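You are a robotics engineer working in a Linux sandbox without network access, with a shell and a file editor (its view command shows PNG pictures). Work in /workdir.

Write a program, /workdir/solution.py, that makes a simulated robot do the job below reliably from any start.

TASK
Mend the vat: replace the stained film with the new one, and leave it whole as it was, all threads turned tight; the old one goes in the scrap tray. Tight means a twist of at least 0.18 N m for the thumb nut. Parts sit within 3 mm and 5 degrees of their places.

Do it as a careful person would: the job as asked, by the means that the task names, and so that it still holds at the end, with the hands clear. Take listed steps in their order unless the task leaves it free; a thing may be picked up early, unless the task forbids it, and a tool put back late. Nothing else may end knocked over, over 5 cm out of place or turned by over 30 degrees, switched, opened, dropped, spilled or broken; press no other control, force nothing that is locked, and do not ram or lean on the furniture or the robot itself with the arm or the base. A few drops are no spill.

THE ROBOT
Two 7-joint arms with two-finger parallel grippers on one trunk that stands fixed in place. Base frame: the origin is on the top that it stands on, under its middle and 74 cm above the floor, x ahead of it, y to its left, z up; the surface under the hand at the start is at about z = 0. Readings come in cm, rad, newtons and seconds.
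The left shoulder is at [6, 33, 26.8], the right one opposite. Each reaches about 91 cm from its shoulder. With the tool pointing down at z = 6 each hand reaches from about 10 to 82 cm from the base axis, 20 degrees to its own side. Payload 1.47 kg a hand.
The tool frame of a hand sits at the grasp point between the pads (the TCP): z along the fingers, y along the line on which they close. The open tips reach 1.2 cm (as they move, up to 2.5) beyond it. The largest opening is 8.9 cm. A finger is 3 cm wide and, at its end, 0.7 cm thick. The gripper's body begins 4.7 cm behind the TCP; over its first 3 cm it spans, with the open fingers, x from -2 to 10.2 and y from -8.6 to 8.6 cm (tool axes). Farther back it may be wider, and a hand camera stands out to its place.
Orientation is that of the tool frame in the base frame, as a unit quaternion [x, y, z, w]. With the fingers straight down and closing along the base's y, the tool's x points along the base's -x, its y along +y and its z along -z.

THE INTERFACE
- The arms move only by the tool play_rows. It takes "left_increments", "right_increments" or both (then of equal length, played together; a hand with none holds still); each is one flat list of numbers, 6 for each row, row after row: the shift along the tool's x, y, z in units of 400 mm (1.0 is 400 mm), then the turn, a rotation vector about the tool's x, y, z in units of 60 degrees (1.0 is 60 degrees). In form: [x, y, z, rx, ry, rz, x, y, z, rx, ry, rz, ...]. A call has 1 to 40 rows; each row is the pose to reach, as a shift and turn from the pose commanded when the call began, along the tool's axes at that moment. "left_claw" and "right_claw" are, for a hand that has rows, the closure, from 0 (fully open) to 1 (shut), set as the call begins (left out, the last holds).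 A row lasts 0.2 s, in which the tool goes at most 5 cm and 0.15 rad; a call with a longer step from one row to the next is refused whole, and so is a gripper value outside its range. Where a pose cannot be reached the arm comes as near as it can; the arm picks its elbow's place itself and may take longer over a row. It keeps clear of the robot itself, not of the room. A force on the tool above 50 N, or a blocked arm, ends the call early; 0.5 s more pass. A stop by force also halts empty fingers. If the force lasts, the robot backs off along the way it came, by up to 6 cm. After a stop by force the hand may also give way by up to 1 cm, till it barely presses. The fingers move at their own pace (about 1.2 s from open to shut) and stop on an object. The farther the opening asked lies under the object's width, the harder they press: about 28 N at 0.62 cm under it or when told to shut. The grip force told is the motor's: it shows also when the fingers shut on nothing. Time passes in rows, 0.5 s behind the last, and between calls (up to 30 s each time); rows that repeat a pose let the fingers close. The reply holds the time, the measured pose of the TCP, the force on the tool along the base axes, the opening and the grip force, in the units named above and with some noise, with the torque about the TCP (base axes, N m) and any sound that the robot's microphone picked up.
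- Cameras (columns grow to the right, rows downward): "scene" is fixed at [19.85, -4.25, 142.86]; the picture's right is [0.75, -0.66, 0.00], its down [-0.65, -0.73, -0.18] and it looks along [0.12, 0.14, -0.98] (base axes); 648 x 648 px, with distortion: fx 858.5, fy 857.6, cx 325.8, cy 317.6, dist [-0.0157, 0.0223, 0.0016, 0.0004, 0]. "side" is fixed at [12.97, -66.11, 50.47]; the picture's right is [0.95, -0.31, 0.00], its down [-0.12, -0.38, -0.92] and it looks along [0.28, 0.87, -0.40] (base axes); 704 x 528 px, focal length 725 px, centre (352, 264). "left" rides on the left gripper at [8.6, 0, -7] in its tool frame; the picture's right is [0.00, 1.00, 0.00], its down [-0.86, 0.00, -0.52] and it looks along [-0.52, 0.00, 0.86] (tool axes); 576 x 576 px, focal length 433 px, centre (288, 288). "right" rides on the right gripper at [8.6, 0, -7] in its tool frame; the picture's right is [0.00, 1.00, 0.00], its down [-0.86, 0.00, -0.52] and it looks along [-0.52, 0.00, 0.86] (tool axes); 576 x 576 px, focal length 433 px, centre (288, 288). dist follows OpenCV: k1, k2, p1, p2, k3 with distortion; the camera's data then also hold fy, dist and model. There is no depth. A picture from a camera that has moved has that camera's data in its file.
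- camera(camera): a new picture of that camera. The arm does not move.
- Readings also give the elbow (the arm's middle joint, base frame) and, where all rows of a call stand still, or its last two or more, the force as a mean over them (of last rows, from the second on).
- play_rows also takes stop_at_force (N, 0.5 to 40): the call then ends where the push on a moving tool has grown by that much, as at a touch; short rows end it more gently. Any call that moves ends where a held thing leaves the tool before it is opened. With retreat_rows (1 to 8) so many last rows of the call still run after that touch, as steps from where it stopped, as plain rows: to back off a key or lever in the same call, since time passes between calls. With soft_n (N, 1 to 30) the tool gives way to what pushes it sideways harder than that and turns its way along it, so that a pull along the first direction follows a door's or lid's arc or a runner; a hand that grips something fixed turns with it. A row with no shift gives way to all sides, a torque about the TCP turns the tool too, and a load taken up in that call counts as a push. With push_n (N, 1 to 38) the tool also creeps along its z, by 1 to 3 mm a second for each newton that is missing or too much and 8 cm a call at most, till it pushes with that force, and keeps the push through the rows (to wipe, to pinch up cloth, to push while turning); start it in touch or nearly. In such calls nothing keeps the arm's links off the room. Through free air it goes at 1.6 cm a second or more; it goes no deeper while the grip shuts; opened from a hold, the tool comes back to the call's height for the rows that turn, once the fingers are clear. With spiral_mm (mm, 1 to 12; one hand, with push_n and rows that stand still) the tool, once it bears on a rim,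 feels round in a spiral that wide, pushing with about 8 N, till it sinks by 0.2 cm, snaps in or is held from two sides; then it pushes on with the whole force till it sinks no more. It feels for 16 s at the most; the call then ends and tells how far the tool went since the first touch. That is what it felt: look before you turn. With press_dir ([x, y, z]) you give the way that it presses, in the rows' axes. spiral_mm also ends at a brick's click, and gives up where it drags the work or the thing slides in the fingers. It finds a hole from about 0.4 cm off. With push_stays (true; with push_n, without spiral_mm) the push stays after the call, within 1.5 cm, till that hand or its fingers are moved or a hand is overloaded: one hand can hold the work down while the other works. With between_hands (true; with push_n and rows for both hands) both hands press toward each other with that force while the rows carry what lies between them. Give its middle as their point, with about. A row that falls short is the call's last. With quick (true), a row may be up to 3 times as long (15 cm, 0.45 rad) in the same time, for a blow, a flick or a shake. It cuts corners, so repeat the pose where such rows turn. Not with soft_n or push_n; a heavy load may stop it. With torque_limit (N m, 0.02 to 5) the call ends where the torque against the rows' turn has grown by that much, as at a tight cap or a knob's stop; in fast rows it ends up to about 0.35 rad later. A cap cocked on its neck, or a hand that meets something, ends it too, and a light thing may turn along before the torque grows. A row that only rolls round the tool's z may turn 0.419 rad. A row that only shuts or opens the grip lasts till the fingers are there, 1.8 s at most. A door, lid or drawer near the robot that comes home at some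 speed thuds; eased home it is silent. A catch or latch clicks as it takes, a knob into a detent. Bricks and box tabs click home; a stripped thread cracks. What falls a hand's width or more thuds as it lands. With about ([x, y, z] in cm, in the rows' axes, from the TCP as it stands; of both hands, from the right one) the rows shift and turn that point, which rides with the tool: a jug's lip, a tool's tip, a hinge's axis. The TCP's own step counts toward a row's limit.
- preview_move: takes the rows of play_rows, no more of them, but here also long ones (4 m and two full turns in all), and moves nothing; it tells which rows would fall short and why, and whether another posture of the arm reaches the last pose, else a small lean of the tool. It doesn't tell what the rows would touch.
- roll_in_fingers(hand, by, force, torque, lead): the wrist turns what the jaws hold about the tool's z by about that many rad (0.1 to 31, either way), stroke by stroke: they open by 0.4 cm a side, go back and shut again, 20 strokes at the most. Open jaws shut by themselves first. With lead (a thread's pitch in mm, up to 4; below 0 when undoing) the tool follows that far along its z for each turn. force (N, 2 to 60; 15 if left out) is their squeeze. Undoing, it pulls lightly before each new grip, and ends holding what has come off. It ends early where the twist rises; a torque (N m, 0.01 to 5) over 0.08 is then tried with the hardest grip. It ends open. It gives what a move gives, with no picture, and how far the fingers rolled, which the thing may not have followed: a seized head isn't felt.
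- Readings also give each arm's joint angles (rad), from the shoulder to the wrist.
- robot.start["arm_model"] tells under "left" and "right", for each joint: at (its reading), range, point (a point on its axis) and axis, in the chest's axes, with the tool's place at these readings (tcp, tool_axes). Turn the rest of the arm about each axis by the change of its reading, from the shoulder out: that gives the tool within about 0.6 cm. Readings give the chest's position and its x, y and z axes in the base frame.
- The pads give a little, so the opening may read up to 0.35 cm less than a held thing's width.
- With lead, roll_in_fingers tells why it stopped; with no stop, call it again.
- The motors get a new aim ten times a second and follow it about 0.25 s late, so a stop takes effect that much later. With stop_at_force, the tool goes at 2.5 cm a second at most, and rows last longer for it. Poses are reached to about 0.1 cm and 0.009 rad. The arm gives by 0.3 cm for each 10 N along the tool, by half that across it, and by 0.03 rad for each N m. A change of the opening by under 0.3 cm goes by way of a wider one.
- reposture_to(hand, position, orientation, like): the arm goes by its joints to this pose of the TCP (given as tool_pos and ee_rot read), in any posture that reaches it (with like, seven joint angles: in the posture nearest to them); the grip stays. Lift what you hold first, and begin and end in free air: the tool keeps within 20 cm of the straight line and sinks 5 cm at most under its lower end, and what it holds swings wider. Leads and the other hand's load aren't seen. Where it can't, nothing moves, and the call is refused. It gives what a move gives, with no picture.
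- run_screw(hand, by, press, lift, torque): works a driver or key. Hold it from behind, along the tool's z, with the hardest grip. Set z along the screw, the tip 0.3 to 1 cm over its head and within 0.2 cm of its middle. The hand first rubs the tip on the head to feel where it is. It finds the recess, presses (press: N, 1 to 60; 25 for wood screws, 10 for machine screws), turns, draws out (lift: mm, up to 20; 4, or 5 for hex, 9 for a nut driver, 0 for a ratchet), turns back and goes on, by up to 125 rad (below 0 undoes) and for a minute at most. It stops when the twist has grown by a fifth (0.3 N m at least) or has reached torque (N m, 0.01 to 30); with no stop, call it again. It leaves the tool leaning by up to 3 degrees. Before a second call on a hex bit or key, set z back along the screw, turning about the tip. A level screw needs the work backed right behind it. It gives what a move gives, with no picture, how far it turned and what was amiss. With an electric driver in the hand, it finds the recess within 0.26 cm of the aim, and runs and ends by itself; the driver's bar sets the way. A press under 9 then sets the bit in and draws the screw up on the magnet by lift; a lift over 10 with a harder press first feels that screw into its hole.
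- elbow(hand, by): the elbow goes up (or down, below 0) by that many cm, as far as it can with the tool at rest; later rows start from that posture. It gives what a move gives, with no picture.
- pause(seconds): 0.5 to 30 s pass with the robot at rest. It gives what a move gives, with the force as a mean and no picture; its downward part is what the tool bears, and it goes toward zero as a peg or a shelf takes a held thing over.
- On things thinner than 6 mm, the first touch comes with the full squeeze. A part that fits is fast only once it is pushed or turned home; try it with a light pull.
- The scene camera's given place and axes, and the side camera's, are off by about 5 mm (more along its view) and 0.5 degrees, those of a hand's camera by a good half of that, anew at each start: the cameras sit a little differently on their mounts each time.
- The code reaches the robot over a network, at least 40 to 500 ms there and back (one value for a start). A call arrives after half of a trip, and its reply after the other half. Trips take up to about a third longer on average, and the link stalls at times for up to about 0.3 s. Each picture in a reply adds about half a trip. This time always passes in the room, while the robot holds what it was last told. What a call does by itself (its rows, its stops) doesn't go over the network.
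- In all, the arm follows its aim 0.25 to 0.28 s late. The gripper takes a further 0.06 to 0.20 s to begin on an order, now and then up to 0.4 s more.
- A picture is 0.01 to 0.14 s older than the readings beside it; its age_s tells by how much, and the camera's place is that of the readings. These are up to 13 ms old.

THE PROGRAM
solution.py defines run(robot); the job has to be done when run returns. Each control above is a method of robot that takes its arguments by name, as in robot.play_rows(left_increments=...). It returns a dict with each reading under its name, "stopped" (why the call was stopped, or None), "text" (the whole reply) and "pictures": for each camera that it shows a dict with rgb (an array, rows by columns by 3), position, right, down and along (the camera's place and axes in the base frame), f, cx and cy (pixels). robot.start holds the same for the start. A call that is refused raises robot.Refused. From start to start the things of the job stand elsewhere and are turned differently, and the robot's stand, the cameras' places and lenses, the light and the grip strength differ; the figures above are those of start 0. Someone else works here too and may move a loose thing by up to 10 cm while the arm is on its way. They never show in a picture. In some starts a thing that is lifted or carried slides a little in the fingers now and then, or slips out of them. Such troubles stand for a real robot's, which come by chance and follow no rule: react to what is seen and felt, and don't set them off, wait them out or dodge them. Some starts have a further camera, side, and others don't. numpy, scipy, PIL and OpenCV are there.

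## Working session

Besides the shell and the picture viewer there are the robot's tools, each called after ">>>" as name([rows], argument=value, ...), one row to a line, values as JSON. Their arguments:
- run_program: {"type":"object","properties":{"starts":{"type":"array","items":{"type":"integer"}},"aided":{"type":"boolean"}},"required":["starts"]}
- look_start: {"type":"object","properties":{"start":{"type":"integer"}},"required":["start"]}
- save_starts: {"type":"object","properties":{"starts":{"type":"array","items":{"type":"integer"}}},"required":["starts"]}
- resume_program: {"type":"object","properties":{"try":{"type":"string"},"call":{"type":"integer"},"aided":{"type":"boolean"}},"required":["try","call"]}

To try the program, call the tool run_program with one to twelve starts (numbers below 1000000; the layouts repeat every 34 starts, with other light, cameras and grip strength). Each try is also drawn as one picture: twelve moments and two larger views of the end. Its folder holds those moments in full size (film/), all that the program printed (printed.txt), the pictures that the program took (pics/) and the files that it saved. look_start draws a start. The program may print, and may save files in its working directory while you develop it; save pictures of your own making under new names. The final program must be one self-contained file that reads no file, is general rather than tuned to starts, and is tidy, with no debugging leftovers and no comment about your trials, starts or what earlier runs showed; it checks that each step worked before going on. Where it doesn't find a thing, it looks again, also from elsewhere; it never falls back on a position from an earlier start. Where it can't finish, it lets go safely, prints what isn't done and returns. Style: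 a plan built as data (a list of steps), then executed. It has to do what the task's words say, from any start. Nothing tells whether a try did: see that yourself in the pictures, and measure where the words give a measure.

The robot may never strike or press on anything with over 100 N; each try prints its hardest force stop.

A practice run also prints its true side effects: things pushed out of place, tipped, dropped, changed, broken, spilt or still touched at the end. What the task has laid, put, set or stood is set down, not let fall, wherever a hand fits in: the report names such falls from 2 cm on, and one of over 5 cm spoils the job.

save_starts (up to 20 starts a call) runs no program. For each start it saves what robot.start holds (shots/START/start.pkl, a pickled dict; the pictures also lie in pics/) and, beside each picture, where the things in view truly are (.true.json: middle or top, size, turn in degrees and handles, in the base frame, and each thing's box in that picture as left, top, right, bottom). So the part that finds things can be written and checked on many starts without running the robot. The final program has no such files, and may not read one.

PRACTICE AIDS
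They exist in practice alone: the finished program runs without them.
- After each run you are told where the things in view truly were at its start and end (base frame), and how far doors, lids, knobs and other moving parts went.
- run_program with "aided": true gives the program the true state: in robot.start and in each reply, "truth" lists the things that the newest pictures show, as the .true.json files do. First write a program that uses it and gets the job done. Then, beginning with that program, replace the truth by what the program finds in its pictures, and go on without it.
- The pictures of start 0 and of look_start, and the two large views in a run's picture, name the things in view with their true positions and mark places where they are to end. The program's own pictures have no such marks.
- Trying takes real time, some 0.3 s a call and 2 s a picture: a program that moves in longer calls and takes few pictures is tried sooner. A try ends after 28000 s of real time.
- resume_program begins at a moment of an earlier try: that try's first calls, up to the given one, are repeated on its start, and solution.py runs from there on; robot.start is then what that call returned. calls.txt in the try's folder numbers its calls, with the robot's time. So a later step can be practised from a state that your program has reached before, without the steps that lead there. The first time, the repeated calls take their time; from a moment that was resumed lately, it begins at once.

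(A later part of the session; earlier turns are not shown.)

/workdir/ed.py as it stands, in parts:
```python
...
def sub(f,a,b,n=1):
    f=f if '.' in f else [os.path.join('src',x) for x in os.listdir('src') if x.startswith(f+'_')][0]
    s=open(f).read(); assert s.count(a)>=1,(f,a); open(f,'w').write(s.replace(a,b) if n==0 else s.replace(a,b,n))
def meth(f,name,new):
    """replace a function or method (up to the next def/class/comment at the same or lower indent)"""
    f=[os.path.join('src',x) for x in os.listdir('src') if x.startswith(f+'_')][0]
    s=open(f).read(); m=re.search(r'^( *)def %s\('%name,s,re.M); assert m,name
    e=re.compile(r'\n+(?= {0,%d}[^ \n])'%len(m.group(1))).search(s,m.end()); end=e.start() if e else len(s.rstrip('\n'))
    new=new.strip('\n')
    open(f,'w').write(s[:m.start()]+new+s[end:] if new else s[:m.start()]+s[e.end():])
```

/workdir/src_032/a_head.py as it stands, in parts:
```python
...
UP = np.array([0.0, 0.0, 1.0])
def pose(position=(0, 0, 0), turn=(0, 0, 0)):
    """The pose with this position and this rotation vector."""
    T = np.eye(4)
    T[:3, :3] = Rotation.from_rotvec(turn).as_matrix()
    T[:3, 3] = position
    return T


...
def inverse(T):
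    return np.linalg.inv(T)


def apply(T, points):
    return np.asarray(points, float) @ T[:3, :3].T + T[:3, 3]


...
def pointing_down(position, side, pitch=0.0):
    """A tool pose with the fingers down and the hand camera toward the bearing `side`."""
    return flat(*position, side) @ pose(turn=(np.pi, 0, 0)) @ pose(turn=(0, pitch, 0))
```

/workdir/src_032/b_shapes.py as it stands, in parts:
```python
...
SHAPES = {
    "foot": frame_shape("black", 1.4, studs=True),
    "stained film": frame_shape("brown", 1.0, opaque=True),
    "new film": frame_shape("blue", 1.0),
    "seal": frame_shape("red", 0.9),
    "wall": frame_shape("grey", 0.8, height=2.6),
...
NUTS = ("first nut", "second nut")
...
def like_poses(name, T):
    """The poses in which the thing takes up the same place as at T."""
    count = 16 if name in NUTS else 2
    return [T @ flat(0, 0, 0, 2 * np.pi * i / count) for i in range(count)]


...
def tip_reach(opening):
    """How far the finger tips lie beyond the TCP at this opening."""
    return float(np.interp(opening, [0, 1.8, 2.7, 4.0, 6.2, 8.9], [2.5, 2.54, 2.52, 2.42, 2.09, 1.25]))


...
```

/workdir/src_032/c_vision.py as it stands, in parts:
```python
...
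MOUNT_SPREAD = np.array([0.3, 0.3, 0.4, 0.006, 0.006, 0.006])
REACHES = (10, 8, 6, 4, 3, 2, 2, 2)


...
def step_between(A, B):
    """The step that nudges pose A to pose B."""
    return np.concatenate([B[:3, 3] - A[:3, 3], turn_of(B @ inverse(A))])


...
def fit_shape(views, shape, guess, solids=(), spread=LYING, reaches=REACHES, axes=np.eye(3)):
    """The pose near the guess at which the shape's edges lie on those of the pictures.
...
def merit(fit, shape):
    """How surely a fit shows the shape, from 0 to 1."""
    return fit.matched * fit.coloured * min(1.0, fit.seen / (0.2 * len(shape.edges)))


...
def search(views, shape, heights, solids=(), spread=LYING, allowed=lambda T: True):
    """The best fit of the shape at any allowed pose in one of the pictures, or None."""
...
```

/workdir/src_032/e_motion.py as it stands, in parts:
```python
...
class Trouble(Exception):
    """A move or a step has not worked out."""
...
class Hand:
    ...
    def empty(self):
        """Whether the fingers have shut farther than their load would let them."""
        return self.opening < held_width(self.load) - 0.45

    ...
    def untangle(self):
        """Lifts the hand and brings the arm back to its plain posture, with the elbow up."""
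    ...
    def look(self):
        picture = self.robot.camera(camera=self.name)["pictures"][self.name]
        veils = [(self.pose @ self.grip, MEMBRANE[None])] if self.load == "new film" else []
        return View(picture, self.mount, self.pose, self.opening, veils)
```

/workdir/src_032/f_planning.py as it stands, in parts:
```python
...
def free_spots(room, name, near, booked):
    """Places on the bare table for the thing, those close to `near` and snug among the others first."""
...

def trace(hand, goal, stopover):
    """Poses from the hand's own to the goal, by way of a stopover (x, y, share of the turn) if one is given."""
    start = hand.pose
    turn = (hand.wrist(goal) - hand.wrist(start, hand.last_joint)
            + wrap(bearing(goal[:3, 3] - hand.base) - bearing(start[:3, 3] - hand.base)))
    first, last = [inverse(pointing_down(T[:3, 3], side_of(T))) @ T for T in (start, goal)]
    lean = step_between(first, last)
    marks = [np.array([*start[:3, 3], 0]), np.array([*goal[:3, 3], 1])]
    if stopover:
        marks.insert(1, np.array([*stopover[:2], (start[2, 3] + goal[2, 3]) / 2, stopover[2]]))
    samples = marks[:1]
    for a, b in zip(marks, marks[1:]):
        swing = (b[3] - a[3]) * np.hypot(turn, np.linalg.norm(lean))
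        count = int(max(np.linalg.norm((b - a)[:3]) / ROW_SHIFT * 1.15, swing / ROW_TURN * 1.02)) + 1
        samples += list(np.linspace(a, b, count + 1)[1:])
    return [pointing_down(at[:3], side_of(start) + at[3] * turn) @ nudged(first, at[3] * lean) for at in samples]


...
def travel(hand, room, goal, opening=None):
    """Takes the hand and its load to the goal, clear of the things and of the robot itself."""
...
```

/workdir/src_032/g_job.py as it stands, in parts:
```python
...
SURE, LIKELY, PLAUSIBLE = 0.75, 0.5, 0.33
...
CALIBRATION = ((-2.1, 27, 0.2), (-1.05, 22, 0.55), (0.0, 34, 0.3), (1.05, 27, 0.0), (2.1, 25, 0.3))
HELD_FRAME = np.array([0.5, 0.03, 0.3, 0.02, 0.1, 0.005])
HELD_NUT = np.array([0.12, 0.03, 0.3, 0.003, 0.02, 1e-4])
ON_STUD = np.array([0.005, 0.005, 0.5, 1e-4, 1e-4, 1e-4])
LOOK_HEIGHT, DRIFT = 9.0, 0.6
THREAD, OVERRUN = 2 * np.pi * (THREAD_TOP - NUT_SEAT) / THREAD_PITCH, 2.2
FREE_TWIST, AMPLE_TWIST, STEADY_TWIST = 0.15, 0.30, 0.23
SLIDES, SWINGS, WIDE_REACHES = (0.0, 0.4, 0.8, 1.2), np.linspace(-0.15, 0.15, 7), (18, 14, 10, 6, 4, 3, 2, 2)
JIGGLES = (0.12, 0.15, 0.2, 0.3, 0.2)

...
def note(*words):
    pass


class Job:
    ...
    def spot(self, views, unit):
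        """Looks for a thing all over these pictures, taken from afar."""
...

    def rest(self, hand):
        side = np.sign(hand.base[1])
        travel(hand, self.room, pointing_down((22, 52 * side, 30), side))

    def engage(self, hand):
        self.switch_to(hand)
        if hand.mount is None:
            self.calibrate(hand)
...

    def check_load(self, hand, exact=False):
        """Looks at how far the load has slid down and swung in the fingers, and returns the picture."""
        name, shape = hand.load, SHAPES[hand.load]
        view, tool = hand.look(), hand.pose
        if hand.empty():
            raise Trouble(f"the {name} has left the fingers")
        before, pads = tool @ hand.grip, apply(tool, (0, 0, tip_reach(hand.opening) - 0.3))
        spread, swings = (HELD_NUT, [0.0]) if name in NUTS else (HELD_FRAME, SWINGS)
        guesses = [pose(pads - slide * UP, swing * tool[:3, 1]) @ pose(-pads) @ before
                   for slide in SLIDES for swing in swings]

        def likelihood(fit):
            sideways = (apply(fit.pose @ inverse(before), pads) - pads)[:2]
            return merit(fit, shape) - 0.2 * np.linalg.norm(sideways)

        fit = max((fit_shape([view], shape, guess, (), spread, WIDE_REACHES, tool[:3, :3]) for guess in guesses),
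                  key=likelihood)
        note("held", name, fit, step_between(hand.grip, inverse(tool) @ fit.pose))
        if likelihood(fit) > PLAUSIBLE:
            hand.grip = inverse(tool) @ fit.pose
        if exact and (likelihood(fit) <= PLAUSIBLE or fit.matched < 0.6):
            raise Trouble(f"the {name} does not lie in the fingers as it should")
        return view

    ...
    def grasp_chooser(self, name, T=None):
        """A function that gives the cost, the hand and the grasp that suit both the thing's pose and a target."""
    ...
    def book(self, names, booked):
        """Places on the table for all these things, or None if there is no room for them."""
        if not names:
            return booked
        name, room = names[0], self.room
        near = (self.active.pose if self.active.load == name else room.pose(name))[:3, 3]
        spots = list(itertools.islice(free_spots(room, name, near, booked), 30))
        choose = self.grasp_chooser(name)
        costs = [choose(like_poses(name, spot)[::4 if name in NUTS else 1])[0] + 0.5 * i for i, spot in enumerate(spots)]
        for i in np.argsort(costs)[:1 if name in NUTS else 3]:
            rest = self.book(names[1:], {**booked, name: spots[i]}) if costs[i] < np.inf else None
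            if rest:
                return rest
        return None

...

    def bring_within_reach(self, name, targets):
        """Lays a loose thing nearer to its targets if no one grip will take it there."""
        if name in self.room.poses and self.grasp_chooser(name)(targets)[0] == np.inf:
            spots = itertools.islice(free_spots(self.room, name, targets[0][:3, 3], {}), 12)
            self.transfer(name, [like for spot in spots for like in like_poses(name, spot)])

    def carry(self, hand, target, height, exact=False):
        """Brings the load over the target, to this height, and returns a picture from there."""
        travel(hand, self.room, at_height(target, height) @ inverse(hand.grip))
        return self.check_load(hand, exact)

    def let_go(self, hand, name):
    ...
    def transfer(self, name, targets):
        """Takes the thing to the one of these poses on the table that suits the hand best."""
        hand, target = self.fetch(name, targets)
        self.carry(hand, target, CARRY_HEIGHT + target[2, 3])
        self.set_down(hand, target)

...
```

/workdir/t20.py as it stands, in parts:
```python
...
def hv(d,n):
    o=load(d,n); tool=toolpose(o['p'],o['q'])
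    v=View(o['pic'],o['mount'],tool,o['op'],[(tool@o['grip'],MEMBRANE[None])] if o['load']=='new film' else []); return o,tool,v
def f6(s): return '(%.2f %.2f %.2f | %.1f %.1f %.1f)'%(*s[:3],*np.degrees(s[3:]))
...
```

```bash
cd /workdir && cat > p34.py <<'EOF'
from ed import *
meth('g','bring_within_reach','''
    def bring_within_reach(self, name, targets):
        """Lays a loose thing down anew if no one grip will take it from where it lies to a target."""
        choose = self.grasp_chooser(name)
        if name in self.room.poses and choose(targets)[0] == np.inf:
            spots = itertools.islice(free_spots(self.room, name, targets[0][:3, 3], {}), 30)
            places = [place for spot in spots for place in placings(name, spot)]
            costs = [choose([place])[0] + self.grasp_chooser(name, place)(targets)[0] for place in places]
            if min(costs, default=np.inf) < np.inf:
                self.transfer(name, [places[np.argmin(costs)]])
''')
sub('g','choose(like_poses(name, spot)[::4 if name in NUTS else 1])[0]','choose(placings(name, spot))[0]')
sub('f','''def trace(hand''','''def placings(name, spot):
    """A few ways to set the thing down on a spot."""
    return like_poses(name, spot)[::4 if name in NUTS else 1]


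def trace(hand''')
meth('g','rest','''
    def rest(self, hand):
        side = np.sign(hand.base[1])
        travel(hand, self.room, pointing_down((22, 52 * side, 30), side))
        if hand.tangled:
            hand.untangle()
''')
meth('g','check_load','''
    def check_load(self, hand, exact=False):
        """Looks at how the thing lies in the fingers, and returns the picture."""
        name, view = hand.load, hand.look()
        if hand.empty():
            raise Trouble(f"the {name} has left the fingers")
        fit = fit_held(view, name, hand.pose, hand.grip, hand.opening)
        note("held", name, fit, step_between(hand.grip, inverse(hand.pose) @ fit.pose))
        shown = merit(fit, SHAPES[name]) > PLAUSIBLE
        if shown:
            hand.grip = inverse(hand.pose) @ fit.pose
        if exact and not (shown and fit.matched > 0.6):
            raise Trouble(f"the {name} does not lie in the fingers as it should")
        return view
''')
s=open('src/g_job.py').read()
for l in ("HELD_FRAME = np.array([0.5, 0.03, 0.3, 0.02, 0.1, 0.005])\n","HELD_NUT = np.array([0.12, 0.03, 0.3, 0.003, 0.02, 1e-4])\n","SLIDES, SWINGS, WIDE_REACHES = (0.0, 0.4, 0.8, 1.2), np.linspace(-0.15, 0.15, 7), (18, 14, 10, 6, 4, 3, 2, 2)\n"):
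    assert l in s; s=s.replace(l,'')
open('src/g_job.py','w').write(s)
sub('c','''REACHES = (10, 8, 6, 4, 3, 2, 2, 2)
''','''HELD_FRAME = np.array([0.5, 0.03, 0.3, 0.02, 0.1, 0.005])
HELD_NUT = np.array([0.12, 0.03, 0.3, 0.003, 0.02, 1e-4])
REACHES, WIDE_REACHES = (10, 8, 6, 4, 3, 2, 2, 2), (18, 14, 10, 6, 4, 3, 2, 2)
SLIDES, SWINGS = (0.0, 0.4, 0.8, 1.2), np.linspace(-0.15, 0.15, 7)
''')
open('src/c_vision.py','a').write('''

def fit_held(view, name, tool, grip, opening):
    """The fit of a thing that had this grip, and may since have slid down and swung about the pads."""
    shape, before = SHAPES[name], tool @ grip
    pads = apply(tool, (0, 0, tip_reach(opening) - 0.3))
    spread, swings = (HELD_NUT, [0.0]) if name in NUTS else (HELD_FRAME, SWINGS)

    def likelihood(fit):
        sideways = (apply(fit.pose @ inverse(before), pads) - pads)[:2]
        return merit(fit, shape) - 0.2 * np.linalg.norm(sideways)

    fits, T = [], before
    for slides in (SLIDES, (-0.4, 0.0, 0.4), (-0.4, 0.0, 0.4)):
        guesses = [pose(pads - slide * UP, swing * tool[:3, 1]) @ pose(-pads) @ T for slide in slides for swing in swings]
        fits += [fit_shape([view], shape, guess, (), spread, WIDE_REACHES, tool[:3, :3]) for guess in guesses]
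        best = max(fits, key=likelihood)
        if best.matched > 0.68:
            break
        T = best.pose
    return best
''')
EOF
python3 p34.py; cat > t28.py <<'EOF'
from t20 import *
for d in sorted(glob.glob('runs/03[02]_start*')+glob.glob('runs/029_start*')):
    L=open(d+'/log.txt').read().split('\n')
    for a,b in zip(L,L[1:]):
        m=re.match(r'held (.*?) <.*> m(\S+) n(\d+) c(\S+) \((.*) \| (.*)\)',b)
        if m and 'nut' not in m.group(1) and (np.abs(np.array(m.group(5).split(),float)).max()>0.3 or float(m.group(2))<0.68):
            n=re.search(r'pic (\d+)',a).group(1); o,tool,v=hv(d,n)
            f=fit_held(v,m.group(1),tool,o['grip'],o['op']); print(d[5:],n,m.group(1),m.group(2),'-> %.2f'%f.matched,f6(step_between(o['grip'],inverse(tool)@f.pose)))
EOF
OMP_NUM_THREADS=1 python3 t28.py
```

```text
029_start105 39 seal 0.69 -> 0.91 (-0.01 0.08 0.44 | -1.8 2.2 0.1)
029_start105 40 seal 0.87 -> 0.71 (0.02 -0.02 -0.20 | 1.1 0.7 0.0)
029_start105 43 wall 0.70 -> 0.68 (-0.06 0.08 -0.07 | -0.2 -0.4 -0.3)
029_start105 44 wall 0.75 -> 0.71 (-0.50 0.00 -0.01 | -0.2 -0.0 0.1)
029_start106 47 new film 0.53 -> 0.95 (-0.01 0.06 0.75 | -5.3 3.3 -0.0)
029_start110 47 wall 0.67 -> 0.69 (-0.07 0.11 -0.03 | -0.5 0.1 0.0)
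029_start110 51 wall 0.81 -> 0.79 (-0.09 -0.00 0.41 | 0.2 0.3 -0.2)
029_start110 55 wall 0.46 -> 0.82 (0.06 0.09 0.99 | -1.6 -2.0 0.3)
029_start110 56 wall 0.55 -> 0.84 (-0.32 -0.00 1.18 | -0.1 0.3 -0.1)
029_start110 57 wall 0.51 -> 0.69 (0.03 -0.03 1.21 | -1.9 0.4 -0.4)
029_start110 59 wall 0.46 -> 0.70 (-0.33 -0.07 1.84 | -1.4 2.8 -0.3)
029_start110 63 wall 0.43 -> 0.55 (-0.09 -0.03 1.57 | -2.0 -3.8 -0.1)
029_start110 65 wall 0.40 -> 0.69 (-0.32 0.03 1.60 | -2.5 -5.1 -0.3)
029_start110 67 wall 0.41 -> 0.64 (-0.04 -0.04 1.42 | -2.6 -4.2 -0.3)
030_start110 35 seal 0.88 -> 0.88 (0.01 -0.02 0.41 | -1.6 2.2 -0.1)
030_start110 40 stained film 0.85 -> 0.82 (0.02 0.07 0.94 | -5.2 2.8 -0.1)
030_start110 57 wall 0.67 -> 0.67 (-0.07 0.03 0.09 | 0.1 0.4 -0.1)
030_start115 20 wall 0.84 -> 0.84 (0.02 -0.03 0.32 | 0.1 1.7 -0.0)
030_start115 52 wall 0.82 -> 0.82 (0.20 0.16 0.51 | -0.6 2.8 -0.0)
030_start117 25 wall 0.85 -> 0.85 (0.01 -0.01 0.66 | 0.1 0.1 0.1)
030_start117 51 wall 0.84 -> 0.84 (0.01 -0.13 0.37 | 0.3 1.9 -0.1)
030_start122 41 new film 0.92 -> 0.92 (-0.02 0.01 0.46 | -2.9 2.2 0.0)
032_start124 35 new film 0.95 -> 0.95 (-0.03 0.03 0.50 | -3.8 1.9 0.0)
032_start125 31 stained film 0.91 -> 0.91 (0.03 -0.02 0.48 | -1.2 2.6 -0.0)
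032_start129 33 new film 0.93 -> 0.93 (0.07 0.06 0.48 | -1.9 2.3 0.1)
032_start135 35 new film 0.48 -> 0.96 (0.20 0.26 1.33 | -7.6 9.1 -0.3)
032_start135 36 new film 0.94 -> 0.94 (0.09 0.21 -0.63 | -5.2 -0.3 0.5)
```

```bash
cd /workdir && wc -l src/*.py && ./mk.sh dbg.py && python3 -c "import solution" && cat dbg.py && cat mk.sh
```

```text
   98 src/a_head.py
  217 src/b_shapes.py
  340 src/c_vision.py
  119 src/d_room.py
  216 src/e_motion.py
  197 src/f_planning.py
  826 src/g_job.py
 2013 total
# ---- development only
import pickle as _pk
_N = [0]
_LOG = open('log.txt', 'w')
def _fmt(w):
    if isinstance(w, Fit): return '%s m%.2f n%d c%.2f' % (_fmt(w.pose), w.matched, w.seen, w.coloured)
    if isinstance(w, dict): return '{' + ', '.join(k + ' ' + _fmt(v) for k, v in w.items()) + '}'
    if isinstance(w, np.ndarray) and w.shape == (4, 4): return '<%.2f %.2f %.2f y%.1f t%.1f>' % (*w[:3, 3], np.degrees(yaw_of(w)), np.degrees(tilt_of(w)))
    if isinstance(w, np.ndarray) and w.shape == (6,): return '(%.2f %.2f %.2f | %.2f %.2f %.2f)' % (*w[:3], *np.degrees(w[3:]))
    if isinstance(w, (np.ndarray, list, tuple)): return str(np.round(np.array(w, float), 3).tolist())
    if isinstance(w, float): return '%.2f' % w
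    return str(w)
def note(*words):
    _LOG.write(' '.join(_fmt(w) for w in words) + '\n'); _LOG.flush()
def _dlook(self):
    r = self.robot.camera(camera=self.name); pic = r["pictures"][self.name]
    _N[0] += 1
    tr = r.get('truth')
    _pk.dump(dict(pic=pic, p=self.reading('tool_pos'), q=self.reading('ee_rot'), op=self.opening, truth=tr, mount=self.mount, hand=self.name, load=self.load, grip=self.grip, poses=dict(_J[0].room.poses) if _J else None, pile=list(_J[0].room.pile) if _J else None), open('%02d_%s.pkl' % (_N[0], self.name), 'wb'))
    note('  [pic %d %s]' % (_N[0], self.name), '' if not tr else '; '.join('%s %s y%d%s' % (t['name'].replace('vat ', '').replace(' frame', '').replace('thumb ', '').replace(' film', '').replace('scrap ', ''), ' '.join('%.1f' % c for c in t['centre'][:2] + t['foot_top_z'][:1]), t['yaw'], ' t%d' % t['tilt'] if t['tilt'] else '') for t in tr if 'centre' in t and t['name'] in ('vat foot', 'thumb nut', 'vat wall', 'seal frame', 'stained film', 'new film', 'scrap tray')))
    return View(pic, self.mount, self.pose, self.opening, [(self.pose @ self.grip, MEMBRANE[None])] if self.load == "new film" else [])
Hand.look = _dlook
_J = []
_init = Job.__init__
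def _dinit(self, robot): _init(self, robot); _J.append(self)
Job.__init__ = _dinit
_call = Hand.call
def _dcall(self, control, **a):
    s = _call(self, control, **a); r = self.readings; n = self.name; T = self.pose
    opts = ' '.join('%s=%s' % (k.replace(n + '_', '').replace('stop_at_', ''), round(v, 2) if isinstance(v, float) else v) for k, v in a.items() if not k.endswith('increments') and k not in ('hand', 'orientation', 'like'))
    snd = [l for l in r['text'].split('\n') if not l.startswith(('left_', 'right_', 'chest', 't:', 'stopped', 'left joints', 'right joints'))]
    note('    %6.1f %s %s%d %s p %s psi %.2f tilt %.1f F %s T %s op %.2f/%d J %s %s %s' % (r['t'], n[0], control[:4], len(a.get(n + '_increments', [])) // 6, opts, r[n + '_tool_pos'], np.degrees(wrap(side_of(T))), 180 - np.degrees(tilt_of(T)), r[n + '_ft_force'], r[n + '_torque'], self.opening, r[n + '_gripper_force'], np.round(r[n + '_joint angles'], 1)[[0, 2, 4, 6]].tolist(), 'STOP ' + s if s else '', snd or ''))
    return s
Hand.call = _dcall
#!/bin/bash
# ./mk.sh            -> final build ; ./mk.sh dbg.py [eN.py] -> development build
python3 - "$@" <<'P'
import glob,sys
parts=[open(f).read().strip('\n') for f in sorted(glob.glob('/workdir/src/[a-z]_*.py'))+['/workdir/'+a for a in sys.argv[1:]]]
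open('/workdir/solution.py','w').write('\n\n\n'.join(parts)+'\n')
P
python3 -m py_compile /workdir/solution.py
```

```bash
cd /workdir && cat src/g_job.py
```

```text
# ---------------------------------------------------------------- the job

SURE, LIKELY, PLAUSIBLE = 0.75, 0.5, 0.33
SURVEY = (("right", -34), ("left", 34), ("left", 11), ("right", -11))
WIDER_SURVEY = (("right", -50), ("left", 50))
ROUGH = np.array([3, 3, 0.3, 1e-4, 1e-4, 0.3])
CALIBRATION = ((-2.1, 27, 0.2), (-1.05, 22, 0.55), (0.0, 34, 0.3), (1.05, 27, 0.0), (2.1, 25, 0.3))
ON_STUD = np.array([0.005, 0.005, 0.5, 1e-4, 1e-4, 1e-4])
LOOK_HEIGHT, DRIFT = 9.0, 0.6
THREAD, OVERRUN = 2 * np.pi * (THREAD_TOP - NUT_SEAT) / THREAD_PITCH, 2.2
FREE_TWIST, AMPLE_TWIST, STEADY_TWIST = 0.15, 0.30, 0.23
JIGGLES = (0.12, 0.15, 0.2, 0.3, 0.2)


def lies_at(T, seat):
    """Whether both holes of a frame at this pose are in their places on the seat."""
    holes = [(STUD_X, 0, 0), (-STUD_X, 0, 0)]
    return any(np.linalg.norm(apply(like, holes) - apply(seat, holes), axis=1).max() < 0.35 for like in (T, T @ HALF_TURN))


def lies_in_tray(T, tray):
    """Whether a film at this pose lies flat on the tray's floor."""
    points = apply(inverse(tray) @ T, SHAPES["stained film"].hull)
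    return np.all(np.abs(points) < (*TRAY_HALF, TRAY_FLOOR + LAYER + 0.6))


def shows_tight(twists):
    """Whether the last strokes met well over the 0.18 N m asked for: two by a wide margin, or six by a smaller."""
    return sum(twists[-2:]) >= 2 * AMPLE_TWIST or sum(twists[-6:]) >= 6 * STEADY_TWIST


def note(*words):
    pass


class Job:
    def __init__(self, robot):
        readings = dict(robot.start)
        self.hands = {name: Hand(robot, readings, name) for name in SIDES}
        self.room = Room()
        self.active = self.hands[SIDES[0]]
        self.home = None
        self.booked = {}
        self.doubted = []
        self.dropped = set()
        self.crooked = set()
        self.threaded = dict.fromkeys(NUTS, THREAD)

    # ---- looking

    def survey_view(self, name, y):
        hand = self.hands[name]
        self.switch_to(hand)
        travel(hand, self.room, viewpoint((26, y, 0), 0, 48, 0.1), opening=0.5)
        return hand.look()

    def survey(self):
        """Finds the vat, the new film and the tray, and maps the bare table."""
        views = [self.survey_view(*stance) for stance in SURVEY]
        for unit in ("foot", "new film", "tray"):
            if not self.spot(views, unit):
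                views += [self.survey_view(*stance) for stance in WIDER_SURVEY]
                if not self.spot(views, unit):
                    raise Trouble(f"the {unit} is nowhere to be seen")
        self.room.read_floor(views)
        self.home = self.room.poses["foot"]

    def spot(self, views, unit):
        """Looks for a thing all over these pictures, taken from afar."""
        room, shape = self.room, self.room.shape(unit)
        fit = search(views, shape, [0], room.solids(without=room.members(unit)), ROUGH, lambda T: not room.twin_at(unit, T))
        note("spot", unit, fit)
        if fit is None or merit(fit, shape) < LIKELY:
            return False
        room.note(unit, raised(fit.pose, -lowest(unit, fit.pose)) if fallen(fit.pose) else at_height(fit.pose, 0))
        return True

    def switch_to(self, hand):
        """Puts the other hand out of the way."""
        if hand is not self.active:
            self.rest(self.active)
        self.active = hand

    def rest(self, hand):
        side = np.sign(hand.base[1])
        travel(hand, self.room, pointing_down((22, 52 * side, 30), side))
        if hand.tangled:
            hand.untangle()

    def engage(self, hand):
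        self.switch_to(hand)
        if hand.mount is None:
            self.calibrate(hand)

    def calibrate(self, hand):
        """Finds how the hand's camera sits on its mount by looking at the vat from several sides."""
        room, views, poses = self.room, [], []
        shape, solids = room.shape("foot"), room.solids(without=room.pile)
        hull, heights = hand_hull(NUT_OPENING), room.heights(SIDE_MARGIN)
        for wrist, distance, pitch in CALIBRATION[::1 if hand.last_joint < 0 else -1]:
            middle = apply(room.poses["foot"], (0, 0, 2))
            away = bearing(middle - hand.base)
            stances = [viewpoint(middle, away + wrist * k, distance + more, lean)
                       for k in (1, 0.85, 0.7) for more in (0, 5) for lean in (pitch, 0.55, 0.2, 0.0)]
            costs = [strain(hand, T, hull, heights) + i for i, T in enumerate(stances)]
            if min(costs) == np.inf:
                continue
            travel(hand, room, stances[np.argmin(costs)], opening=NUT_OPENING)
            view = hand.look()
            fit = search([view], shape, [0], solids, ROUGH)
            note("calibrate", fit)
            if fit is None or merit(fit, shape) < PLAUSIBLE:
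                continue
            if poses and np.linalg.norm(fit.pose[:2, 3] - poses[-1][:2, 3]) > 2:
                views, poses = [], []
            room.note("foot", at_height(fit.pose, 0))
            views.append(view)
            poses.append(at_height(room.poses["foot"], fit.pose[2, 3]))
        if len(views) < 3:
            self.doubted.append("foot")
            raise Trouble("the vat did not show from enough sides")
        mount, T = fit_mount(views, shape, poses)
        matches = [judge([view], shape, T, solids).matched for view in views]
        note("mount", hand.name, mount[:3, 3], turn_of(mount), T, matches)
        if min(matches) < 0.6:
            raise Trouble("the views of the vat do not agree")
        hand.mount = mount
        room.note("foot", at_height(levelled(T), 0))

    def hiding(self, hand, unit):
        """All that may hide a thing from the hand's camera."""
        solids = self.room.solids(without=self.room.members(unit))
        return solids + ([(hand.pose @ hand.grip, SHAPES[hand.load].boxes)] if hand.load else [])

    def search_near(self, view, unit, solids):
        """The best fit of a thing that may have been pushed, dropped or tipped over near its last place."""
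        room, known = self.room, self.room.poses[unit]

        def allowed(T):
            if np.linalg.norm((T - known)[:2, 3]) > (25 if unit in self.dropped else 15):
                return False
            if unit not in NUTS:
                return unit in self.dropped or abs(wrap(yaw_of(T) - yaw_of(known), np.pi)) < 0.9
            return not room.twin_at(unit, T) and abs(lowest(unit, T) - room.floor_under(T)) < 0.07

        if unit in NUTS:
            heights = {0, *(round(room.floor_under(floor), 1) for floor, _ in room.floors())}
            return search([view], room.shape(unit), heights, solids, LYING, allowed)
        spread, heights = (LOOSE, [0, 2, 4]) if unit in self.dropped else (LYING, [known[2, 3]])
        return search([view], room.shape(unit), heights, solids, spread, allowed)

    def sight(self, hand, view, unit):
        """Brings the pose of a thing up to date from a picture and tells whether it showed."""
        shape, solids = self.room.shape(unit), self.hiding(hand, unit)
        spread = LOOSE if unit in self.dropped and unit not in NUTS else LYING
        fit = fit_shape([view], shape, self.room.poses[unit], solids, spread)
        if merit(fit, shape) > PLAUSIBLE:
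            fit = polish(view, shape, fit, solids, spread)
        shown = merit(fit, shape) > PLAUSIBLE and fit.matched > 0.55
        note("sight", unit, fit)
        if merit(fit, shape) < SURE or unit in NUTS:
            other = self.search_near(view, unit, solids)
            note("  search", other)
            if other and merit(other, shape) > LIKELY:
                lead = 0.05 + 0.03 * min(np.linalg.norm((other.pose - fit.pose)[:2, 3]), 6) * (unit not in NUTS)
                if not shown or rank(other, shape) > rank(fit, shape) + lead:
                    fit, shown = other, True
        if shown:
            self.room.note(unit, fit.pose)
        return shown

    def confirm(self, hand, unit, view=None):
        """Makes sure that a thing is where it was last seen, give or take a little."""
        before = self.room.poses[unit]
        if not self.sight(hand, view or hand.look(), unit):
            self.doubted.append(unit)
            raise Trouble(f"the {unit} is not where it was")
        step = step_between(before, self.room.poses[unit])
        if np.linalg.norm(step[:3]) > 2 or (np.linalg.norm(step[3:]) > 0.25 if unit in NUTS else abs(step[5]) > 0.1):
            self.doubted.append(unit)
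            raise Trouble(f"the {unit} has moved")

    def find(self, unit):
        """Looks for a thing from above, first near its last place and then all over the table."""
        room, hands, loaded = self.room, self.usable_hands(), self.active.load is not None
        place, heights = at_height(room.poses[unit], 0)[:3, 3], room.heights(SIDE_MARGIN)
        for distance, wrists in ((36, (0, 0.6, -0.6)), (40, (1.5, 2.0)), (40, (-1.5, -2.0))):
            stances = [(hand, viewpoint(place, bearing(place - hand.base) + wrist, distance - 8 * loaded, pitch))
                       for hand in hands for wrist in wrists for pitch in ((0.0,) if loaded else (0.45, 0.25, 0.05))]
            costs = [strain(hand, T, hand.hull(WIDEST), heights) + self.effort(hand) for hand, T in stances]
            if min(costs) < np.inf:
                hand, tool = stances[np.argmin(costs)]
                self.switch_to(hand)
                travel(hand, room, tool, opening=WIDEST)
                if self.sight(hand, hand.look(), unit):
                    return
        for stance in () if loaded else SURVEY + WIDER_SURVEY:
            if self.spot([self.survey_view(*stance)], unit):
                return
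        raise Trouble(f"the {unit} is nowhere to be seen")

    def check_load(self, hand, exact=False):
        """Looks at how the thing lies in the fingers, and returns the picture."""
        name, view = hand.load, hand.look()
        if hand.empty():
            raise Trouble(f"the {name} has left the fingers")
        fit = fit_held(view, name, hand.pose, hand.grip, hand.opening)
        note("held", name, fit, step_between(hand.grip, inverse(hand.pose) @ fit.pose))
        shown = merit(fit, SHAPES[name]) > PLAUSIBLE
        if shown:
            hand.grip = inverse(hand.pose) @ fit.pose
        if exact and not (shown and fit.matched > 0.6):
            raise Trouble(f"the {name} does not lie in the fingers as it should")
        return view

    # ---- choosing

    def usable_hands(self):
        """The hands that may go to work: only the one that holds something, if there is such a one."""
        return [self.active] if self.active.load else list(self.hands.values())

    def effort(self, hand):
        """The cost of bringing this hand to work."""
        return 15 * (hand is not self.active) + 25 * (hand.mount is None)

    def best_target(self, hand, name, grip, targets, heights):
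        """The least strain at which the hand can put the thing down with this grip, and the target for it."""
        hull = hand_hull(open_width(name))
        tools = [target @ inverse(grip) for target in targets]
        costs = [strain(hand, tool, hull, heights) + abs(hand.wrist(tool)) for tool in tools]
        return min(zip(costs, targets), key=lambda pair: pair[0], default=(np.inf, None))

    def grasp_chooser(self, name, T=None):
        """A function that gives the cost, the hand and the grasp that suit both the thing's pose and a target."""
        room, hull = self.room, hand_hull(open_width(name))
        heights = room.heights(0.4, without=room.members(room.unit(name)))
        at_targets = room.heights(0.4, without=[*room.pile, name])
        options = []
        if self.active.load == name:
            options.append((0, self.active, inverse(self.active.grip)))
        else:
            T = room.pose(name) if T is None else T
            for hand, grasp in itertools.product(self.hands.values(), righting_grasps(T) if fallen(T) else grasps(name)):
                cost = strain(hand, T @ grasp, hull, heights) + abs(hand.wrist(T @ grasp)) + self.effort(hand)
                cost += 8 * abs(pitch_of(T @ grasp)) if name in NUTS else 3 * abs(abs(grasp[0, 3]) - 1.8)
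                options.append((cost, hand, grasp))
        options.sort(key=lambda option: option[0])

        def choose(targets):
            best = (np.inf, None, None)
            for cost, hand, grasp in options:
                if cost < best[0]:
                    cost += self.best_target(hand, name, inverse(grasp), targets, at_targets)[0]
                    best = min(best, (cost, hand, grasp), key=lambda option: option[0])
            return best

        return choose

    def book(self, names, booked):
        """Places on the table for all these things, or None if there is no room for them."""
        if not names:
            return booked
        name, room = names[0], self.room
        near = (self.active.pose if self.active.load == name else room.pose(name))[:3, 3]
        spots = list(itertools.islice(free_spots(room, name, near, booked), 30))
        choose = self.grasp_chooser(name)
        costs = [choose(placings(name, spot))[0] + 0.5 * i for i, spot in enumerate(spots)]
        for i in np.argsort(costs)[:1 if name in NUTS else 3]:
            rest = self.book(names[1:], {**booked, name: spots[i]}) if costs[i] < np.inf else None
            if rest:
                return rest
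        return None

    def parking_place(self, name):
        """The place booked for the thing; all places are booked anew if it is no longer free."""
        spot = self.booked.get(name)
        if spot is not None:
            spare = self.room.spare_room({}, without=[name])
            if on_floor(spare, apply(spot, SHAPES[name].hull)).min() > 1.5:
                return spot
        waiting = [other for other in ("wall", "seal", *NUTS) if other in self.room.pile and other != name]
        order = sorted([name, *waiting], key=lambda other: other in NUTS)
        self.booked = self.book(order, {}) or self.book([name], {}) or {}
        note("booked", self.booked)
        if name not in self.booked:
            raise Trouble(f"there is no room on the table for the {name}")
        return self.booked[name]

    # ---- handling

    def descend(self, hand, goal):
        if hand.feel(goal, 4.0, stride=0.3):
            hand.failures.append(goal)
            self.doubted += [unit for unit, T in self.room.poses.items() if np.linalg.norm((T - goal)[:2, 3]) < 30]
            raise Trouble(f"the {hand.name} hand met something on its way down")

    def reach_for(self, hand, name, grasp):
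        """Puts the open fingers round the thing, after a look at it from above."""
        self.engage(hand)
        room = self.room
        travel(hand, room, backed(room.pose(name) @ grasp, LOOK_HEIGHT), opening=open_width(name))
        self.confirm(hand, room.unit(name))
        tool = room.pose(name) @ grasp
        if hand.in_reach(straight(hand.pose, tool)) < 1:
            hand.failures.append(tool)
            raise Trouble(f"the {name} is out of the {hand.name} hand's reach")
< truncated lines 307-499 >
...uble(f"the {name} has left the fingers")
            if hand.pose[2, 3] > before - 0.2:
                if hand.pose[2, 3] > tool[2, 3] + 0.4:
                    tool = self.realign(hand, target)
                if hand.pose[2, 3] < tool[2, 3] + 0.4:
                    return
                radii.pop(0)
        raise Trouble(f"the {name} sticks on the studs")

    def check_seated(self, hand, name):
        """Makes sure that the topmost frame lies flat on the pile and does not hang on a stud."""
        room, view = self.room, hand.look()
        self.confirm(hand, "foot", view)
        seat, lifts = room.seat(name), (0, 0.3, 0.6, 1.0, 1.5, 2.0, 2.4)
        guesses = [seat @ pose((0, 0, lift * (1 - abs(end) / 2)), (0, end * lift / (2 * STUD_X), 0))
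                   for lift in lifts for end in (0, 1, -1)]
        fit = best_fit([view], SHAPES[name], guesses, room.solids(without=room.pile), LOOSE)
        note("seated", fit, step_between(seat, fit.pose))
        if not lies_at(fit.pose, seat):
            room.take(name)
            room.poses[name] = fit.pose
            self.dropped.add(name)
            raise Trouble(f"the {name} does not lie flat on the pile")

    # ---- nuts

    def best_sweep(self, name):
        """The hand that can turn the nut with the fewest strokes, and the ends of its wrist's sweep."""
        room = self.room
        position = apply(room.seat(name), grasps(name)[0][:3, 3])
        heights, options = room.heights(0.8, without=room.pile), []
        for hand in self.usable_hands():
            low, high = free_sweep(hand, position, heights)
            tool = pointing_down(position, bearing(position - hand.base) + (low + high) / 2)
            cost = strain(hand, tool, hand_hull(NUT_OPENING), heights) + self.effort(hand)
            options.append((cost + 100 / (high - low + 1e-3) if high - low > 0.6 else np.inf, hand, (low, high)))
        cost, hand, sweep = min(options, key=lambda option: option[0])
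        note("sweep", name, cost, hand.name, sweep)
        if cost == np.inf:
            raise Trouble(f"no hand can turn the {name}")
        return hand, sweep

    def nut_poses(self, hand, name, sweep):
        """The nut in its seat, turned to several angles that a hand with this sweep can grasp it at."""
        seat = self.room.seat(name)[:3, 3]
        wrists = np.linspace(max(sweep[0] + 0.1, -2.0), min(sweep[1] - 0.1, 2.0), 7)
        return [flat(*seat, bearing(seat - hand.base) + wrist) for wrist in wrists]

    def reach_for_nut(self, name):
        """Puts the fingers round a nut on its stud; returns the hand and its sweep."""
        room, grasp = self.room, grasps(name)[0]
        hand, sweep = self.best_sweep(name)
        self.engage(hand)
        heights = room.heights(0.4, without=room.pile)
        _, nut = self.best_target(hand, name, inverse(grasp), self.nut_poses(hand, name, sweep), heights)
        rise = (THREAD_TOP - NUT_SEAT) * np.clip(1 - self.threaded[name] / THREAD, 0, 1)
        self.reach_for(hand, name, inverse(room.seat(name)) @ raised(nut, rise) @ grasp)
        return hand, sweep

    def turn_left(self, hand, sweep, way):
        """How far the hand can still turn clockwise (way 1) or back (way -1)."""
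        wrist = hand.wrist(hand.pose, hand.last_joint)
        return max(0.0, min(way * (wrist - sweep[way < 0]), 2.9 + way * hand.last_joint))

    def free_turn(self, hand, angle):
        """As much of this turn about the tool's axis as the arm can make."""
        share = hand.in_reach([hand.pose @ flat(0, 0, 0, a) for a in np.linspace(0, angle, 16)[1:]])
        return angle if share == 1 else angle * max(share - 0.05, 0)

    def stroke(self, hand, name, sweep, way, most, **options):
        """Turns the nut as far as the wrist allows, after winding back with open fingers if that gains much.
        Tells whether the stroke was stopped."""
        back = self.turn_left(hand, sweep, -way)
        if self.turn_left(hand, sweep, way) < min(back, most):
            if hand.roll(self.free_turn(hand, -way * back), NUT_OPENING):
                raise Trouble("the hand was stopped while it turned back")
        angle, before = min(most, self.turn_left(hand, sweep, way)), hand.wrist(hand.pose, hand.last_joint)
        stopped = hand.roll(self.free_turn(hand, way * max(angle, 0.05)), 2 * KNOB_RADIUS - 0.9, THREAD_PITCH, **options)
        if abs(hand.opening - 2 * KNOB_RADIUS) > 0.4:
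            raise Trouble("the fingers are not on the nut")
        self.threaded[name] += before - hand.wrist(hand.pose, hand.last_joint)
        return stopped is not None

    def comes_off(self, hand):
        """Lifts the nut clear of its stud; if the vat's weight hangs on it, lowers it again."""
        start = hand.pose
        if not hand.feel(raised(start, STUD_TOP - THREAD_TOP + 0.2), 12.0, stride=0.2) and hand.weight() < 2.5:
            return True
        hand.move(start, stride=0.3)
        return False

    def unscrew(self, name):
        """Turns the nut off its stud and lifts it; returns the hand that holds it."""
        hand, sweep = self.reach_for_nut(name)
        for _ in range(80):
            if self.stroke(hand, name, sweep, -1, max(self.threaded[name] + OVERRUN, 0)):
                break
            if self.threaded[name] < 0.2 - OVERRUN:
                if self.comes_off(hand):
                    hand.grip = inverse(grasps(name)[0])
                    self.lift(hand, name)
                    return hand
                self.threaded[name] = 1.0
        raise Trouble(f"the {name} does not come off its stud")

    def run_down(self, hand, name, sweep):
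        """Turns the nut along the free part of its thread."""
        stops = 0
        for _ in range(80):
            left = THREAD - self.threaded[name]
            if left < 0.1 or stops == 3:
                return
            stops += self.stroke(hand, name, sweep, 1, left, torque_limit=FREE_TWIST)

    def check_home(self, hand, name):
        """Makes sure that the nut has gone all the way down to the wall's ear."""
        room, view = self.room, hand.look()
        self.confirm(hand, "foot", view)
        seat = room.seat(name)
        guesses = [raised(seat, lift) for lift in (0, 0.3, 0.6)]
        fit = best_fit([view], SHAPES[name], guesses, room.solids(without=[name]), ON_STUD)
        note("home", fit, step_between(seat, fit.pose))
        if fit.pose[2, 3] > seat[2, 3] + 0.35:
            self.crooked.add(name)
            raise Trouble(f"the {name} has jammed on its thread")

    # ---- the steps of the plan

    def make_room(self, slack=0.0):
        """Moves the vat out if it stands too near the robot for its nuts to be turned."""
        room, hands = self.room, self.hands.values()
        if self.active.load or "wall" not in room.pile or crowding(hands, room.poses["foot"]) <= slack:
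            return
        choose = self.grasp_chooser("wall")
        for goal in roomy_places(hands, room)[:40]:
            if choose([goal @ pose(SEATS["wall"])])[0] < np.inf:
                note("move to", goal)
                return self.move_vat(goal)

    def put_back(self):
        """Moves the vat to where it stood."""
        for _ in range(2):
            step = step_between(self.room.poses["foot"], self.home)
            if np.linalg.norm(step[:2]) > 0.3 or abs(step[5]) > 0.03:
                self.move_vat(self.home)

    def put_aside(self, name):
        """Sets the part down on a bare place of the table."""
        if name in NUTS:
            self.make_room(DRIFT)
            self.stand_up(name)
        if name not in self.room.poses or name in self.dropped:
            self.transfer(name, like_poses(name, self.parking_place(name)))

    def scrap(self, name):
        """Lays the part in the tray."""
        room = self.room
        if name in room.poses and lies_in_tray(room.poses[name], room.poses["tray"]):
            return
        targets = [T for y in (1, -1) for T in like_poses(name, room.poses["tray"] @ pose((0, y, TRAY_FLOOR)))]
        self.bring_within_reach(name, targets)
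        hand, target = self.fetch(name, targets)
        offset = inverse(room.poses["tray"]) @ target
        self.confirm(hand, "tray", self.carry(hand, target, TRAY_HEIGHT + headroom(name)))
        self.set_down(hand, room.poses["tray"] @ offset)
        if not lies_in_tray(room.poses[name], room.poses["tray"]):
            raise Trouble(f"the {name} does not lie in the tray")

    def stack(self, name):
        """Puts the frame over the studs, onto the pile."""
        room = self.room
        if name not in room.pile:
            self.uncover(name)
            targets = like_poses(name, room.seat(name))[:2 if "film" in name else 1]
            self.bring_within_reach(name, targets)
            hand, target = self.fetch(name, targets)
            self.slip_over_studs(hand, target)
            room.add_to_pile(name)
            self.let_go(hand, name)
            self.check_seated(hand, name)

    def screw_on(self, name):
        """Puts the nut on its stud, unless it is there, and runs it down to the wall's ear."""
        room = self.room
        self.make_room(DRIFT)
        if name in room.pile and name not in self.crooked:
            hand, sweep = self.reach_for_nut(name)
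        else:
            self.stand_up(name)
            self.bring_within_reach(name, like_poses(name, room.seat(name)))
            hand, sweep = self.best_sweep(name)
            self.engage(hand)
            holder, target = self.fetch(name, self.nut_poses(hand, name, sweep))
            if holder is not hand:
                raise Trouble(f"the {name} is in the hand that turns it less well")
            self.crooked.discard(name)
            self.slip_over_studs(hand, at_height(target, THREAD_TOP))
            room.add_to_pile(name)
            hand.load, self.threaded[name] = None, 0.0
        self.run_down(hand, name, sweep)
        self.let_go(hand, name)
        self.check_home(hand, name)

    def tighten(self, name):
        """Turns the nut in short strokes until it is tight."""
        self.make_room(DRIFT)
        hand, sweep = self.reach_for_nut(name)
        twists = [0.0]
        while len(twists) < 50 and not shows_tight(twists):
            self.stroke(hand, name, sweep, 1, 0.1 if twists[-1] > FREE_TWIST else 0.2)
            twists.append(hand.twist)
        note("twists", twists)
        self.let_go(hand, name)
        self.confirm(hand, "foot")
        if not shows_tight(twists):
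            raise Trouble(f"the {name} does not get tight")

    def stand_clear(self):
        self.rest(self.active)

    # ---- when a step fails

    def give_up(self):
        """Sets down whatever is held and takes the hand away, as far as that can be done."""
        for action in (self.recover, self.unload, self.lower_load, self.recover, self.stand_clear):
            try:
                action()
            except Trouble as trouble:
                print(f"letting go: {trouble}")

    def unload(self):
        """Sets the load on the table, from where it can be taken with a new grip."""
        if self.active.load:
            self.put_aside(self.active.load)

    def lower_load(self):
        """Lowers the load where it is until it bears, and lets go."""
        hand = self.active
        if hand.load:
            hand.feel(at_height(hand.pose, 2), 3.0, stride=0.3)
            self.let_go(hand, hand.load)

    def write_off(self, hand):
        """Counts the load as dropped if the fingers have lost it."""
        if hand.load and hand.empty():
            self.room.take(hand.load)
            self.room.poses[hand.load] = at_height(levelled(hand.pose @ hand.grip), 0)
            self.doubted[:0] = [hand.load, "foot", *NUTS]
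            self.dropped.add(hand.load)
            hand.load = None

    def recover(self):
        """Gets the hand into free air after a step has failed, and finds what is in doubt."""
        hand, room = self.active, self.room
        self.write_off(hand)
        if hand.load is None:
            hand.set_opening(min(max(hand.opening + 1.3, 2.3), WIDEST))
        hand.feel(at_height(hand.pose, max(hand.pose[2, 3], 12)), 15.0, stride=0.5)
        self.write_off(hand)
        if hand.tangled:
            hand.untangle()
        while self.doubted:
            unit = self.doubted[0]
            if unit in room.poses:
                self.find(unit)
            self.doubted = [other for other in self.doubted if other != unit]
        for name in self.dropped - set(NUTS):
            if lies_at(room.poses[name], room.seat(name)):
                room.add_to_pile(name)
                self.dropped.remove(name)


PLAN = [
    ("look over the table", Job.survey, ()),
    ("make room round the vat", Job.make_room, ()),
    ("take off the first nut", Job.put_aside, ("first nut",)),
    ("take off the second nut", Job.put_aside, ("second nut",)),
    ("take off the wall", Job.put_aside, ("wall",)),
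    ("take off the seal", Job.put_aside, ("seal",)),
    ("look at the scrap tray", Job.find, ("tray",)),
    ("lay the stained film in the scrap tray", Job.scrap, ("stained film",)),
    ("put on the new film", Job.stack, ("new film",)),
    ("put on the seal", Job.stack, ("seal",)),
    ("put on the wall", Job.stack, ("wall",)),
    ("screw on the first nut", Job.screw_on, ("first nut",)),
    ("screw on the second nut", Job.screw_on, ("second nut",)),
    ("tighten the second nut", Job.tighten, ("second nut",)),
    ("tighten the first nut", Job.tighten, ("first nut",)),
    ("put the vat back in its place", Job.put_back, ()),
    ("look at the scrap tray again", Job.find, ("tray",)),
    ("look at the stained film again", Job.find, ("stained film",)),
    ("see that the stained film is in the tray", Job.scrap, ("stained film",)),
    ("look over the mended vat", Job.find, ("foot",)),
    ("take the hands away", Job.stand_clear, ()),
]
ATTEMPTS, NEW_GRIP_AT = 8, (2, 5)


def carry_out(job, title, step, arguments):
    """Tries a step of the plan several times, and tells whether it worked."""
    note("STEP", title)
    for attempt in range(ATTEMPTS):
        try:
            if attempt:
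                job.recover()
            if attempt in NEW_GRIP_AT or job.active.load not in arguments:
                job.unload()
            step(job, *arguments)
            return True
        except Trouble as trouble:
            print(f"{title}: {trouble}")
            note("TROUBLE", trouble)
    return False


def run(robot):
    job, steps = Job(robot), list(PLAN)
    try:
        while steps and carry_out(job, *steps[0]):
            steps.pop(0)
    except Exception as error:
        print(f"{steps[0][0]}: {error!r}")
        note("CRASH", __import__("traceback").format_exc())
    if steps:
        job.give_up()
        print("Not done: " + "; ".join(title for title, _, _ in steps))
    else:
        print("The vat is mended.")
```

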